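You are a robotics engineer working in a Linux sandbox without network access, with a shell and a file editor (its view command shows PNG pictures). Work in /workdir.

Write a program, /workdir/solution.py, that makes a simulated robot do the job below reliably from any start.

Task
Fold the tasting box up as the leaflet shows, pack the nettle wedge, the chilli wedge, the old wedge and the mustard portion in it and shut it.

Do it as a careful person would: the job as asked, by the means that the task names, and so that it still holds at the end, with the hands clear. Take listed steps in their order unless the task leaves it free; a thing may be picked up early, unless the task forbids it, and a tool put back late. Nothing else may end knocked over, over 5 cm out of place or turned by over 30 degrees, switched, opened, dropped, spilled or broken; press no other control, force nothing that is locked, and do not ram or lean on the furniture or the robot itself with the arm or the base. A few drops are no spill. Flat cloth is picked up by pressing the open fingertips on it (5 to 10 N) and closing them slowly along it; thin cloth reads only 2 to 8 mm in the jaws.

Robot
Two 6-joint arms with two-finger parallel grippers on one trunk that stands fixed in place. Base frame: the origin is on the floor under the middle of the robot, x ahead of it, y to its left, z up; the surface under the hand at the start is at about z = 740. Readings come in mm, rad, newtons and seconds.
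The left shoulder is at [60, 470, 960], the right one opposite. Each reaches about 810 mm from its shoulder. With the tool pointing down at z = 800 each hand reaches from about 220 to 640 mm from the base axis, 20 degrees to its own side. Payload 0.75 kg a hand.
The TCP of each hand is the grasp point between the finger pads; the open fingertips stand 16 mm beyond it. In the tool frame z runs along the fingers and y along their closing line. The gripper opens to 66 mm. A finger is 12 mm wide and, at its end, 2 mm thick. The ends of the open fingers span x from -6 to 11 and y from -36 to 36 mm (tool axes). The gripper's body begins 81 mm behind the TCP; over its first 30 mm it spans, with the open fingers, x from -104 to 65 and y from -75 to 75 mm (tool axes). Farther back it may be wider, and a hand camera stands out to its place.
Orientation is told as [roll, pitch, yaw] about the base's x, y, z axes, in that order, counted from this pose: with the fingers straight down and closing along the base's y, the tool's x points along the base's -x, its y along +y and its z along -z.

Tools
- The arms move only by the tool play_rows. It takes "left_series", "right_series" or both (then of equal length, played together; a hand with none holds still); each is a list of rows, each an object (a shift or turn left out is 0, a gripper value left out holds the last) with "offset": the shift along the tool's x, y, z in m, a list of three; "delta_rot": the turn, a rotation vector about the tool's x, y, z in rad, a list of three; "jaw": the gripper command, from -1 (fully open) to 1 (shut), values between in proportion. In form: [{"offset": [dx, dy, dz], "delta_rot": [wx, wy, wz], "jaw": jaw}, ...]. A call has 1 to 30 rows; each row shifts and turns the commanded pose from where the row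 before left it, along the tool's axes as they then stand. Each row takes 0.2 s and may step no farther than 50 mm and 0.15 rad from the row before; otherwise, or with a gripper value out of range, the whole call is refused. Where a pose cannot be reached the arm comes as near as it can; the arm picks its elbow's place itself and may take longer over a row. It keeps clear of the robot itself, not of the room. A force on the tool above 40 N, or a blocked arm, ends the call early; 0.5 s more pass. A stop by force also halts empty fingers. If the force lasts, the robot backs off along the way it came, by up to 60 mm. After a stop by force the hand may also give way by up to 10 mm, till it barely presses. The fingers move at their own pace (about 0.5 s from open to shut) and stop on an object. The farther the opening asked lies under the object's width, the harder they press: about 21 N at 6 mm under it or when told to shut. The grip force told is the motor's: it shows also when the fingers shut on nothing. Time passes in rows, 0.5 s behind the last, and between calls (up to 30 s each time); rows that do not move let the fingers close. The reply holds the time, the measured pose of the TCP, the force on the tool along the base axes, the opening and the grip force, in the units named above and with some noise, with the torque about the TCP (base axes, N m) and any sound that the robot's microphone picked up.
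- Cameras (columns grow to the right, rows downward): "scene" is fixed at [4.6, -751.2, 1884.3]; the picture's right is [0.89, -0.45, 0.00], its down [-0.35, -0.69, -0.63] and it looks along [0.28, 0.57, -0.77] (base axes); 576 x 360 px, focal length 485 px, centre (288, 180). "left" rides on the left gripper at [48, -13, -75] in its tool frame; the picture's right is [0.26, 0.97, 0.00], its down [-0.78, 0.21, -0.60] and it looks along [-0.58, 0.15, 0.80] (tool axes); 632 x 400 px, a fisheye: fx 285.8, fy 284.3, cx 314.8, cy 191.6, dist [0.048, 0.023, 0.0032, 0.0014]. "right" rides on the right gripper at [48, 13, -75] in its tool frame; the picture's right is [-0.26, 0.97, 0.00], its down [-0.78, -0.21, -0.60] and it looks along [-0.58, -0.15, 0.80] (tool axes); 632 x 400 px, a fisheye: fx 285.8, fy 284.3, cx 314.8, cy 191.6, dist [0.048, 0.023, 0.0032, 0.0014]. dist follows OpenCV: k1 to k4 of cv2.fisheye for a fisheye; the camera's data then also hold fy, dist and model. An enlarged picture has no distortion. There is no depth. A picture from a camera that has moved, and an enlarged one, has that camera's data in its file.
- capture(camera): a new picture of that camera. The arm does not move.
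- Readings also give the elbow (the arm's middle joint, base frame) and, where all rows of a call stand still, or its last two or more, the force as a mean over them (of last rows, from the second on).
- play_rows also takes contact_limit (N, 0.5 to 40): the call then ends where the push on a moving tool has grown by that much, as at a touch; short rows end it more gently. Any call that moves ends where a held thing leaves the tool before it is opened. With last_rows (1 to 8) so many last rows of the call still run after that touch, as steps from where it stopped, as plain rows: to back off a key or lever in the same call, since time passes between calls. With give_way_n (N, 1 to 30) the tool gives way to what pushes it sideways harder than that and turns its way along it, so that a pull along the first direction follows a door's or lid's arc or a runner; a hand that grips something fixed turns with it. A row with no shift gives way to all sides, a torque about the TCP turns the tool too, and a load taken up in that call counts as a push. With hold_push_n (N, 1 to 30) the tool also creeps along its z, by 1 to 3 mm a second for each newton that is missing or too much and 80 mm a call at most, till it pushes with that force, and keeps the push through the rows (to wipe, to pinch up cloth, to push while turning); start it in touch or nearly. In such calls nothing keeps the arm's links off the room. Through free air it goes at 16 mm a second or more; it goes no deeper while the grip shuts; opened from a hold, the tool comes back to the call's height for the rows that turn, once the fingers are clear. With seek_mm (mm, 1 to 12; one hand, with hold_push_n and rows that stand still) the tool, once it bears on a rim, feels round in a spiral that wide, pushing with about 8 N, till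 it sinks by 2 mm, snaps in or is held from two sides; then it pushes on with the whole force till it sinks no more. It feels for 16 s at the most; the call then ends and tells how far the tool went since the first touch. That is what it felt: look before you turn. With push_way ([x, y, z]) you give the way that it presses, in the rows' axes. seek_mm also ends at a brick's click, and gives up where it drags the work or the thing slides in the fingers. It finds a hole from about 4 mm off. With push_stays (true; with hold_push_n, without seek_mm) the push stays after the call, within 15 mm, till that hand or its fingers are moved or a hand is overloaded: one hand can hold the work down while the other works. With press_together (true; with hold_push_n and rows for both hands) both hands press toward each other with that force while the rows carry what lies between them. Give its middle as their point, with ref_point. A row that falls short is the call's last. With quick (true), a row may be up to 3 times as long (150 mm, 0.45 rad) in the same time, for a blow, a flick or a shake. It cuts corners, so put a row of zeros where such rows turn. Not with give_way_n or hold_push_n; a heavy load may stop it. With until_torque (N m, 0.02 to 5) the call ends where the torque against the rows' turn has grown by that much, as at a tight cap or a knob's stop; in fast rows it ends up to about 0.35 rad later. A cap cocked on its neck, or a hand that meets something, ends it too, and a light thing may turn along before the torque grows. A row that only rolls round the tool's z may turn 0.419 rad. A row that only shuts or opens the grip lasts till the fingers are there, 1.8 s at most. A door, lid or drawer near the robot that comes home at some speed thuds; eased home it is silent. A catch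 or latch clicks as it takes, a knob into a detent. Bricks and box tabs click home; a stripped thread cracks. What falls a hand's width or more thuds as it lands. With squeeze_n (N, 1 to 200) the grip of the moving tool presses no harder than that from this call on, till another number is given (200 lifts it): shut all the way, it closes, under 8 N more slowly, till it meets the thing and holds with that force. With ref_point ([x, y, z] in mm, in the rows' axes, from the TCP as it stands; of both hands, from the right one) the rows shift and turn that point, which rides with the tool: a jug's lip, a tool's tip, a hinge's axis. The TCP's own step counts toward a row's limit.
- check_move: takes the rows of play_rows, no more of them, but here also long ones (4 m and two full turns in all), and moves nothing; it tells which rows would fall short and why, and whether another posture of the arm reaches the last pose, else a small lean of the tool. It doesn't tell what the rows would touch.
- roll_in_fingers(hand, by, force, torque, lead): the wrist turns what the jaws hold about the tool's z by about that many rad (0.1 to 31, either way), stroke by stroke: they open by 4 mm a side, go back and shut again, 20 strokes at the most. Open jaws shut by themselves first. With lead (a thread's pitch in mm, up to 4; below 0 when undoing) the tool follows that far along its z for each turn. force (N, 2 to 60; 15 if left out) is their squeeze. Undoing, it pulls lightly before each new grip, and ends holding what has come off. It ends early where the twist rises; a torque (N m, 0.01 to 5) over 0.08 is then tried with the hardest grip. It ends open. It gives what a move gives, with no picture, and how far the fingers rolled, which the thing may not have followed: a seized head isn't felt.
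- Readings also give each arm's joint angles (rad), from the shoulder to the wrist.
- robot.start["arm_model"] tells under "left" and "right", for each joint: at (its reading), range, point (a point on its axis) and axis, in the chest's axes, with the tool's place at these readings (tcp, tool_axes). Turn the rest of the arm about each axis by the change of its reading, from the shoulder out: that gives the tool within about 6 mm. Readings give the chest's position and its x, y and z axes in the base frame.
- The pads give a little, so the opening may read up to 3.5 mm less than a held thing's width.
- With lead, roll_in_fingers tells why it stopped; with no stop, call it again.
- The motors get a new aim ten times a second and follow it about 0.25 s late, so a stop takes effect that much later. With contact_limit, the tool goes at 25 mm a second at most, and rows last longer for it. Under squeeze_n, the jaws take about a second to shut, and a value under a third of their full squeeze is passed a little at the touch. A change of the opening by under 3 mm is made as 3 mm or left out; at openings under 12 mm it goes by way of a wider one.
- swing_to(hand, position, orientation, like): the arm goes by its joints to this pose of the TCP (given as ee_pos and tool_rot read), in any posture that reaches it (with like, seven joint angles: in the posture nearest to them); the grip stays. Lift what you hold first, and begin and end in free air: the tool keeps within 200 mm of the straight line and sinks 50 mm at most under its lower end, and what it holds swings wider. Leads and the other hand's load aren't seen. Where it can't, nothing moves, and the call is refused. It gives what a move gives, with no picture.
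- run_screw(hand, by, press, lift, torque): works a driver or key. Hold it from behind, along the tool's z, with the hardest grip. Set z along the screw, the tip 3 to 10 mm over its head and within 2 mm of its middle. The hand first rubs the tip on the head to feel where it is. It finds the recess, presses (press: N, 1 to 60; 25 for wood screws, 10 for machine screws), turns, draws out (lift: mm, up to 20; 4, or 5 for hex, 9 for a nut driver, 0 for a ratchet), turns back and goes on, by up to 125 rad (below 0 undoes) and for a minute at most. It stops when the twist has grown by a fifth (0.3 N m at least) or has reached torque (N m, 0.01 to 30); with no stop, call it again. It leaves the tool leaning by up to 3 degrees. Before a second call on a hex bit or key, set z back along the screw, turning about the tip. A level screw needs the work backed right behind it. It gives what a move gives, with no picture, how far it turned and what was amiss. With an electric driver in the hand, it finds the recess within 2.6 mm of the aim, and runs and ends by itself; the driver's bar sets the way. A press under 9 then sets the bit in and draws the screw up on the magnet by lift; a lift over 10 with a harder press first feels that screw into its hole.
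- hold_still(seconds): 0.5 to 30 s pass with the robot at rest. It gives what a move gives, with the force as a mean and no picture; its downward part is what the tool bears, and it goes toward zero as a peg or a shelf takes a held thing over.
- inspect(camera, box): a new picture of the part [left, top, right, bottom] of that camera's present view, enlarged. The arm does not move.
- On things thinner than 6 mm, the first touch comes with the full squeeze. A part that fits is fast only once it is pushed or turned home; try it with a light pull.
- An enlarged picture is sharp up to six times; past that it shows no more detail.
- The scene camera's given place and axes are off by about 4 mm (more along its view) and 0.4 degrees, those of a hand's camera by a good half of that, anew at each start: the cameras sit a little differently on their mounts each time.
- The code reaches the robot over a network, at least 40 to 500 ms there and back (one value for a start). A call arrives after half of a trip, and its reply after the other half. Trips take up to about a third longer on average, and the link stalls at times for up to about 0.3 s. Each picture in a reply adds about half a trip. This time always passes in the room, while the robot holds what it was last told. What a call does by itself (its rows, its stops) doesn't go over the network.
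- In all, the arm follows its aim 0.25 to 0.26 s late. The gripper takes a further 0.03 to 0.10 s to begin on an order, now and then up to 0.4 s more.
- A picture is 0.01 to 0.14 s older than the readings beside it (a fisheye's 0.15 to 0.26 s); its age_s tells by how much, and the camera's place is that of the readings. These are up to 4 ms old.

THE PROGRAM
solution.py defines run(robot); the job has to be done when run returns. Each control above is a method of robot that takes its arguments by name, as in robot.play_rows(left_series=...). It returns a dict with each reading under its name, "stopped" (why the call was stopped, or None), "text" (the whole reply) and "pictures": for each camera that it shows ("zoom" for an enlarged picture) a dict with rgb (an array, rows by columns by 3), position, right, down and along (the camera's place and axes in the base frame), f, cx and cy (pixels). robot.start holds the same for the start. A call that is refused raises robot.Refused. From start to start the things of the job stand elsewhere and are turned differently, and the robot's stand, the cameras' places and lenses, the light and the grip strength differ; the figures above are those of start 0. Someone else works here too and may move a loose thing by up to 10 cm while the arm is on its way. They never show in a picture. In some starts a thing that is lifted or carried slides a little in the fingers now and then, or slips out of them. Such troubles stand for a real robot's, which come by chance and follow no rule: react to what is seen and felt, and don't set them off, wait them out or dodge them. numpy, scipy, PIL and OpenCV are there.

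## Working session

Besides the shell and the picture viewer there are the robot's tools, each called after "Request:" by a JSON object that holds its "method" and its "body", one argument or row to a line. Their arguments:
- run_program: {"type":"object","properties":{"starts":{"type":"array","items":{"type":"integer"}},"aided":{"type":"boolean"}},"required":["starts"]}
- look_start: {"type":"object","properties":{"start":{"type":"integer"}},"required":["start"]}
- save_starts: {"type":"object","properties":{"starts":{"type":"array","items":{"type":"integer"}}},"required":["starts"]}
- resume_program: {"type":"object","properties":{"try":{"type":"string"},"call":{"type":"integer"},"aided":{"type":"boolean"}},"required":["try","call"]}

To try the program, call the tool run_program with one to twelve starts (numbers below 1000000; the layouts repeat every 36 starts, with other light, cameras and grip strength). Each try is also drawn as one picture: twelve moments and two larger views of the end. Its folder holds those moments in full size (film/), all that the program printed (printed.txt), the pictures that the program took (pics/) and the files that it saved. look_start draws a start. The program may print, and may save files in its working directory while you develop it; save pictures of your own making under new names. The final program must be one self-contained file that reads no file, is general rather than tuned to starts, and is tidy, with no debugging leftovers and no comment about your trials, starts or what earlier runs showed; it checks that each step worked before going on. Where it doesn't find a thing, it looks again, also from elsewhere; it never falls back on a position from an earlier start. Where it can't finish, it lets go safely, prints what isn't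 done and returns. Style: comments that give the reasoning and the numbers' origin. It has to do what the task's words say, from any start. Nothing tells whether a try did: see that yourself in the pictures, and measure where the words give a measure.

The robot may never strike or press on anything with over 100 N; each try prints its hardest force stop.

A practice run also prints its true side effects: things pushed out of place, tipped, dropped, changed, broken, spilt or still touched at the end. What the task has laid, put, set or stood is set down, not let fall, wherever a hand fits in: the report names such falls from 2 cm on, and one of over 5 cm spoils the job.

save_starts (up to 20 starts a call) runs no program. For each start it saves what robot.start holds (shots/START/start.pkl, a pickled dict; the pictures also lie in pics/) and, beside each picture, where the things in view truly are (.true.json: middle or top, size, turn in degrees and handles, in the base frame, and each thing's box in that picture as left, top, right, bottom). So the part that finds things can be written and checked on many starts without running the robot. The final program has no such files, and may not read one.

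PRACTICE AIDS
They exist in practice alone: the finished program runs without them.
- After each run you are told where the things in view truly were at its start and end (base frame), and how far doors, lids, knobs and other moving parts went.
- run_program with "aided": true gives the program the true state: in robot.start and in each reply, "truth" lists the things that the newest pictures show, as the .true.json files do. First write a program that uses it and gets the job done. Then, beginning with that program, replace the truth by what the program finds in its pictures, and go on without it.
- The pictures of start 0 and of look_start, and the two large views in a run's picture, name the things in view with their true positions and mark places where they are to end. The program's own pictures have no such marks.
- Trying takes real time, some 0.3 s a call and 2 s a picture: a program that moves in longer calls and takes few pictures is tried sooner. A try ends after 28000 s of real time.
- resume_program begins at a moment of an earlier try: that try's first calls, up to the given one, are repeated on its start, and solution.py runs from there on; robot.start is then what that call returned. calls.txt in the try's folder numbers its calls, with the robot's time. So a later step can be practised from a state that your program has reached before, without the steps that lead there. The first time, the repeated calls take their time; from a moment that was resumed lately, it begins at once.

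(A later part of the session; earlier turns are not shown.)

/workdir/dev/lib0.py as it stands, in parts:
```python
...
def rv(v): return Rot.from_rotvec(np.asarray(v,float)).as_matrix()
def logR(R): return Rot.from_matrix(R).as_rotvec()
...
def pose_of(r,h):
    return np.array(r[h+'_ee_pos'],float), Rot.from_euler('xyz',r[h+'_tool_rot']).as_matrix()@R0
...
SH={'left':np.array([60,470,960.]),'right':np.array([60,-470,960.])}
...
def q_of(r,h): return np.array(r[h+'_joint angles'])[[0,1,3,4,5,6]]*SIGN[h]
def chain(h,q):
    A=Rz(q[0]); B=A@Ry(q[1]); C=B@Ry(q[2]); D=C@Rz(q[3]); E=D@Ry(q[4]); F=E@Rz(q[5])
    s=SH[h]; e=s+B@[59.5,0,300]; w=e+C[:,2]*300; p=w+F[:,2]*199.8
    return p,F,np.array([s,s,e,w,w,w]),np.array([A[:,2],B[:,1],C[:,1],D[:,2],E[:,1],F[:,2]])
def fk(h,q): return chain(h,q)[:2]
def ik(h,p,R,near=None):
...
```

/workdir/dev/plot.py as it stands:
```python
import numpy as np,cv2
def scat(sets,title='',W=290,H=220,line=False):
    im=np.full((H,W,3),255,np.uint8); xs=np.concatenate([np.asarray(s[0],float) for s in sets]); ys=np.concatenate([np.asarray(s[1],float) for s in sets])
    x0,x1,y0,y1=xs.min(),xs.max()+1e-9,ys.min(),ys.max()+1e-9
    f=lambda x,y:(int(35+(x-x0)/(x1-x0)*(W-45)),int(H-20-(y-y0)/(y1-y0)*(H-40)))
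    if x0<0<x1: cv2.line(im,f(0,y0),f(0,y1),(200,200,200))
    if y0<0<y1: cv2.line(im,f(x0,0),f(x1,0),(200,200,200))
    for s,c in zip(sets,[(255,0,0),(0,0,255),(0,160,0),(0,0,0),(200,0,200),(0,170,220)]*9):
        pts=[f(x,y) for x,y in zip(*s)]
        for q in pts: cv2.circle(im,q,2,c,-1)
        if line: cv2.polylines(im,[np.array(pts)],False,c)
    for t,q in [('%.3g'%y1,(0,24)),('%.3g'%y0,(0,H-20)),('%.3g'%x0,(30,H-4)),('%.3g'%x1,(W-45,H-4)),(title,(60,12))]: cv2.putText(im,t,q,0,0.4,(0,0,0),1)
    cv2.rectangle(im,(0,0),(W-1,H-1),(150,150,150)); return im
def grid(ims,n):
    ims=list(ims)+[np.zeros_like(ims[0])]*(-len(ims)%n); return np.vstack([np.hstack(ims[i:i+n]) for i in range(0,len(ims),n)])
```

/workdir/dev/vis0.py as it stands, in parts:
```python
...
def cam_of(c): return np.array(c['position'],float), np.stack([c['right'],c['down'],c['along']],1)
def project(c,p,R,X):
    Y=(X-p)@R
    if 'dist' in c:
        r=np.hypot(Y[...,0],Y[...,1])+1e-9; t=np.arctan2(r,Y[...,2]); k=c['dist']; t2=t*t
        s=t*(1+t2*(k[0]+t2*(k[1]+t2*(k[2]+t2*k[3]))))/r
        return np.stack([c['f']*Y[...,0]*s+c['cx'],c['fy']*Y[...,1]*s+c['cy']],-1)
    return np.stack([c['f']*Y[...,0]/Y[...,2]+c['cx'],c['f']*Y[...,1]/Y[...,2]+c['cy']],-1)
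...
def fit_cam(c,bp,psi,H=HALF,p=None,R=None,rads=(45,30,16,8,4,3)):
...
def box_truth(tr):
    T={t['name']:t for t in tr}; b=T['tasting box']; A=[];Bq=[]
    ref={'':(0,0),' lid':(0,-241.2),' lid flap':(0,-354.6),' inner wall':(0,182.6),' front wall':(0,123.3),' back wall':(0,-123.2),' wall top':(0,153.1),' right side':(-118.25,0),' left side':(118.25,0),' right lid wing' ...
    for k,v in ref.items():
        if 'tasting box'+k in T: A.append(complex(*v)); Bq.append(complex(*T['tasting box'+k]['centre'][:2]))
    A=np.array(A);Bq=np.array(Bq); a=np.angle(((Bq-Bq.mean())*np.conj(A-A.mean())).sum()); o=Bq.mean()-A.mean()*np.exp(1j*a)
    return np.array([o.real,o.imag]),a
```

View /workdir/dev/v.png

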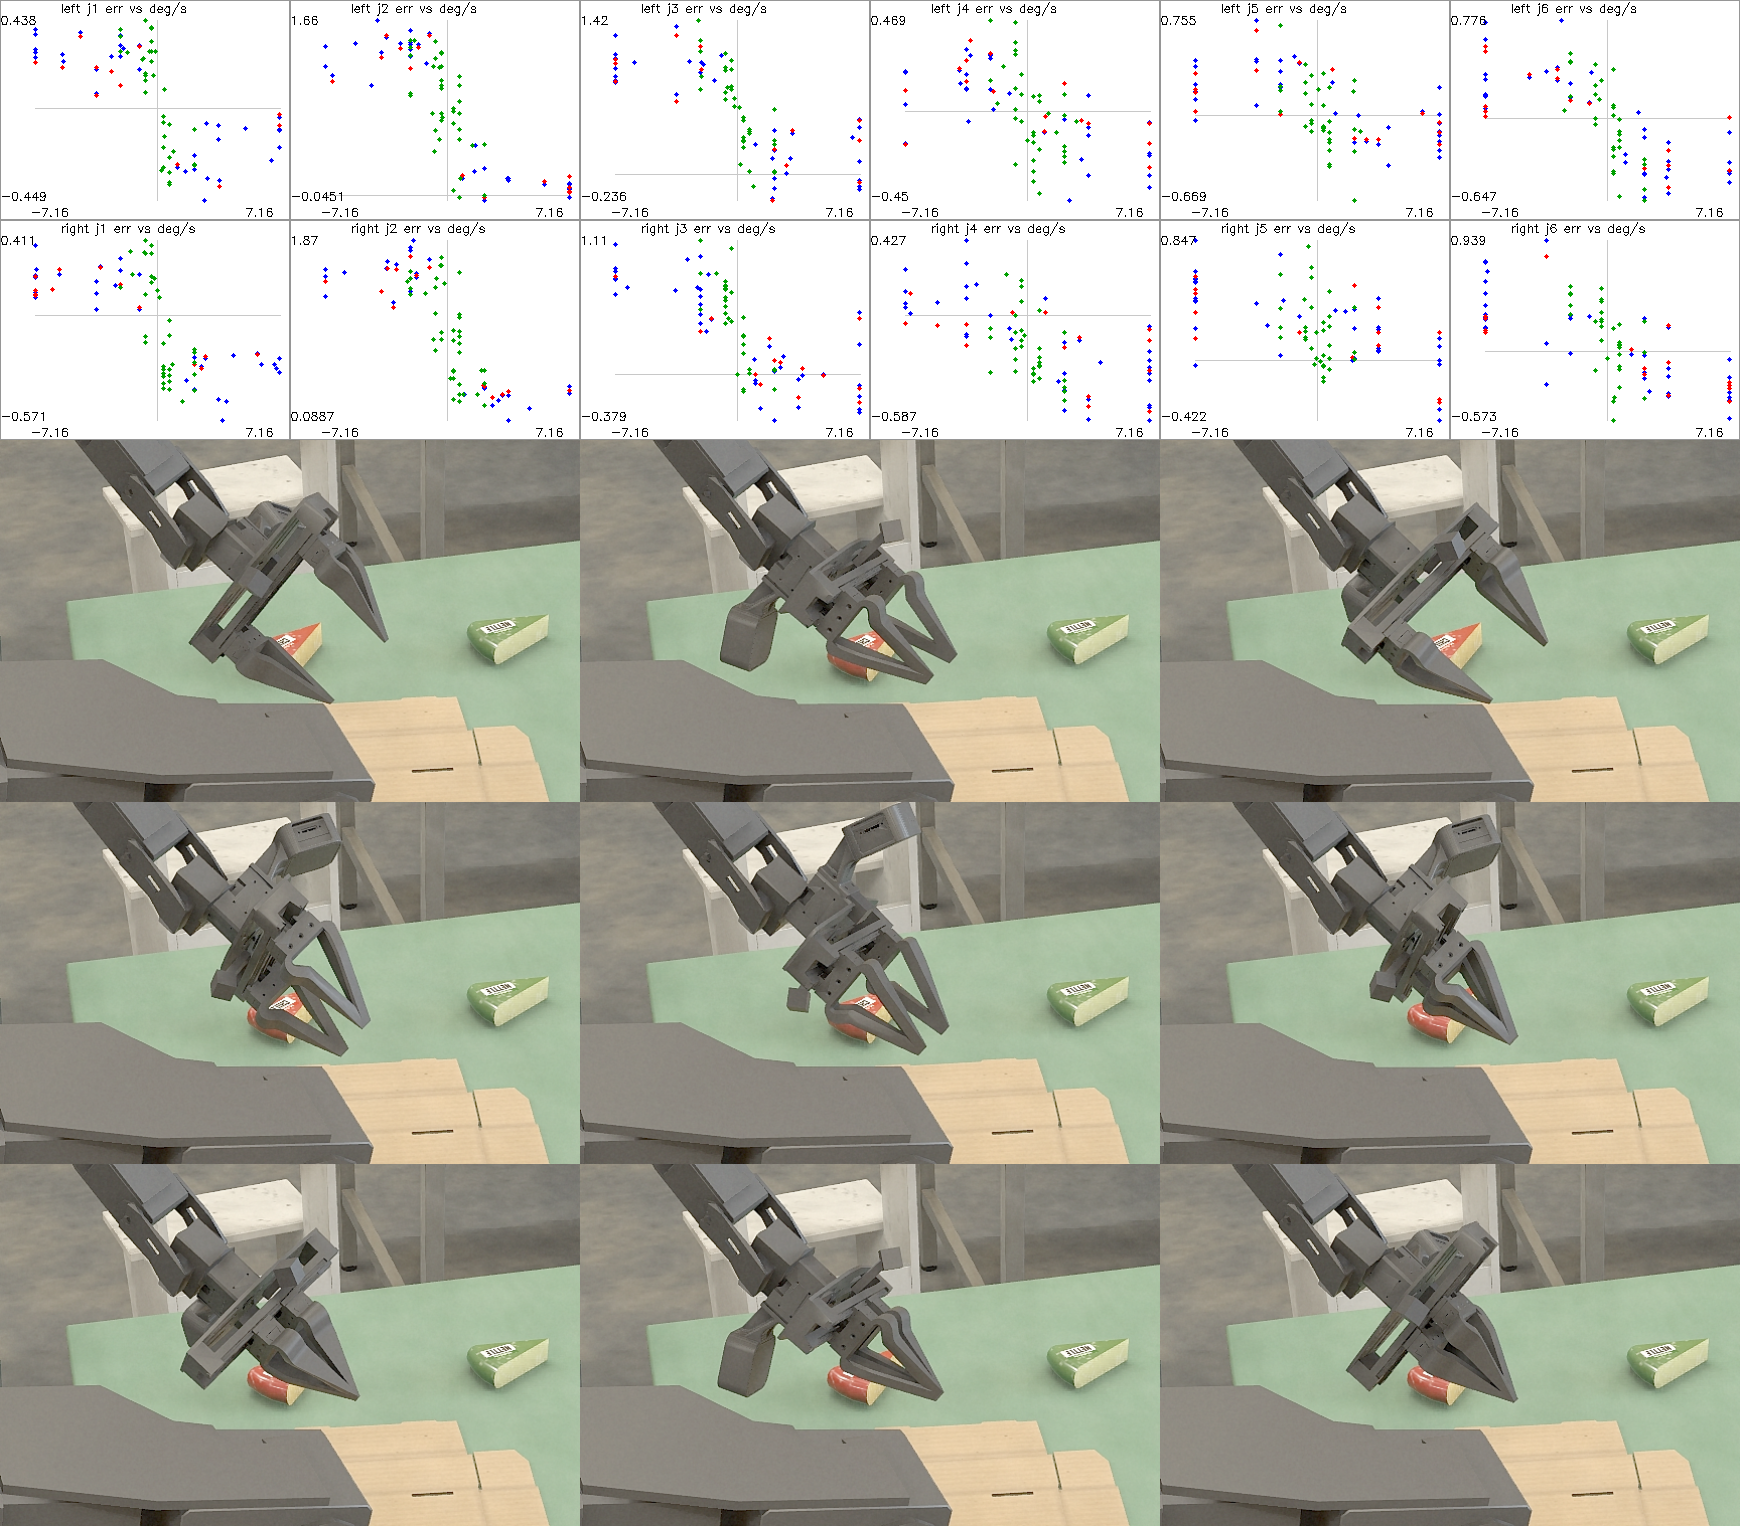

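```bash
cd /workdir; cat > dev/lag3.py <<'E'
exec(open('/workdir/dev/vis0.py').read()); exec(open('/workdir/dev/plot.py').read())
np.set_printoptions(precision=2,suppress=True,linewidth=200)
L=pickle.load(open('runs/006_start7/servo.pkl','rb')); ims=[]
for h in SH:
    Q=np.degrees([l['Q'][h] for l in L]); M=np.degrees([ik(h,*pose_of(l['r'],h),l['Q'][h]) for l in L]); D=np.degrees([l['D'][h] for l in L])
    M2=np.degrees([q_of(l['r'],h) for l in L]); print('pose vs joints',(M-M2).std(0))
    TA=[]
    for l in L:
        p,R,P,A=chain(h,l['Q'][h]); F=np.array(l['r'][h+'_wrist_force']); T=np.array(l['r'][h+'_moment']); TA.append((A*(np.cross(p-P,F)/1000+T)).sum(1))
    TA=np.array(TA); E=M-Q
    for j in range(6):
        def f(x):
            e=np.clip(M[:-1,j]-Q[1:,j]-x[0],-x[1],x[1])+x[0]; return E[1:,j]-e
        s=least_squares(f,[0,0.3]); print(h,j,s.x,s.fun.std().round(2),'Nm/deg',np.polyfit(E[:,j],TA[:,j],1), 'resid deg',(E[:,j]-np.polyval(np.polyfit(TA[:,j],E[:,j],1),TA[:,j])).std().round(2))
        if h=='left': ims+= [scat([(np.arange(69),s.fun)],f'j{j+1} resid vs t'),scat([(M[1:,j],s.fun)],'vs q'),scat([(E[:,j],TA[:,j])],'tau vs err')]
out=[grid(ims,6)]
# gripper views in tool coordinates
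os_,oc=pickle.load(open('dev/cal4.pkl','rb')); o=os_[0]
d=pickle.load(open('runs/005_start7/cal.pkl','rb')); bp,psi=box_truth(d['start']['truth'])
c=json.load(open('runs/003_start7/pics/002_zoom.json')); c['rgb']=cv2.imread('runs/003_start7/pics/002_zoom.png')[...,::-1]
f=fit_cam(c,bp,psi); p0,Rc=cam_of(c); print(f['p']-p0,np.degrees(logR(f['R']@Rc.T)),f['sd'],np.median(abs(f['res'])))
pics=pickle.load(open('runs/006_start7/grip.pkl','rb')); V=[]
for r,c2 in pics:
    q=ik('left',*pose_of(r,'left'),q_of(r,'left')); p,R=fk('left',q+np.radians(o['off'])); B=rv(np.radians(o['base'][3:])); p=SH['left']+B@(p-SH['left'])+o['base'][:3]; R=B@R
    V.append((p,R,c2,f['p'],f['R']@Rc.T@cam_of(c2)[1])); print(r['left_gripper_width'],R.T@(p-f['p'])/np.linalg.norm(p-f['p']))
pickle.dump(V,open('dev/gripviews.pkl','wb'))
cv2.imwrite('dev/v.png',out[0])
ims=[]
for k,ax in [(0,1),(9,1),(6,1),(1,0),(8,0),(4,0)]:
    p,R,c2,cp,cR=V[k]; s=2.3; A,Z=np.meshgrid(np.arange(-125,125,1/s),np.arange(-220,30,1/s))
    X=p+A[...,None]*R[:,ax]+Z[...,None]*R[:,2]; uv=project(c2,cp,cR,X).astype('f4')-0.5
    im=cv2.remap((255*(c2['rgb'][...,::-1]/255.)**0.6).astype('u1'),uv[...,0],uv[...,1],cv2.INTER_CUBIC); g=im.copy()
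    for a in range(-120,121,20): cv2.line(g,(int((a+125)*s),0),(int((a+125)*s),999),(0,0,255) if a==0 else (255,0,0))
    for z in range(-220,30,20): cv2.line(g,(0,int((z+220)*s)),(999,int((z+220)*s)),(0,0,255) if z==0 else (255,0,0))
    ims.append(cv2.addWeighted(im,0.75,g,0.25,0))
cv2.imwrite('dev/v2.png',grid(ims,3))
E
python3 dev/lag3.py
```

```text
pose vs joints [0.04 0.04 0.05 0.06 0.06 0.06]
left 0 [0.04 0.26] 0.09 Nm/deg [0.34 0.03] resid deg 0.25
left 1 [0.74 0.63] 0.12 Nm/deg [ 0.69 -0.29] resid deg 0.44
left 2 [0.6  0.44] 0.18 Nm/deg [ 2.44 -1.53] resid deg 0.23
left 3 [-0.    0.15] 0.15 Nm/deg [0.08 0.01] resid deg 0.22
left 4 [0.06 0.19] 0.21 Nm/deg [ 0.21 -0.18] resid deg 0.28
left 5 [0.01 0.33] 0.21 Nm/deg [ 0.14 -0.  ] resid deg 0.25
pose vs joints [0.04 0.04 0.05 0.06 0.06 0.07]
right 0 [-0.05  0.27] 0.09 Nm/deg [0.5  0.01] resid deg 0.24
right 1 [0.94 0.6 ] 0.11 Nm/deg [ 0.66 -0.33] resid deg 0.43
right 2 [0.35 0.38] 0.18 Nm/deg [ 2.53 -0.83] resid deg 0.22
right 3 [-0.15  0.16] 0.17 Nm/deg [0.26 0.01] resid deg 0.21
right 4 [0.25 0.16] 0.2 Nm/deg [ 0.25 -0.08] resid deg 0.25
right 5 [0.08 0.27] 0.23 Nm/deg [ 0.09 -0.01] resid deg 0.29
[ 2.3  -1.99  0.36] [-0.12  0.06  0.08] [0.9  0.28 0.69 0.05 0.11 0.05] 0.2898340302230388
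66.0 [-0.93  0.35 -0.05]
66.0 [-0.37 -0.93 -0.06]
66.0 [-0.91 -0.4  -0.06]
66.0 [-0.4   0.91 -0.05]
66.0 [ 0.35  0.93 -0.05]
0.0 [ 0.36  0.93 -0.05]
0.0 [-0.4   0.92 -0.05]
0.0 [-0.92 -0.4  -0.06]
0.0 [-0.36 -0.93 -0.05]
0.0 [-0.93  0.35 -0.05]
```

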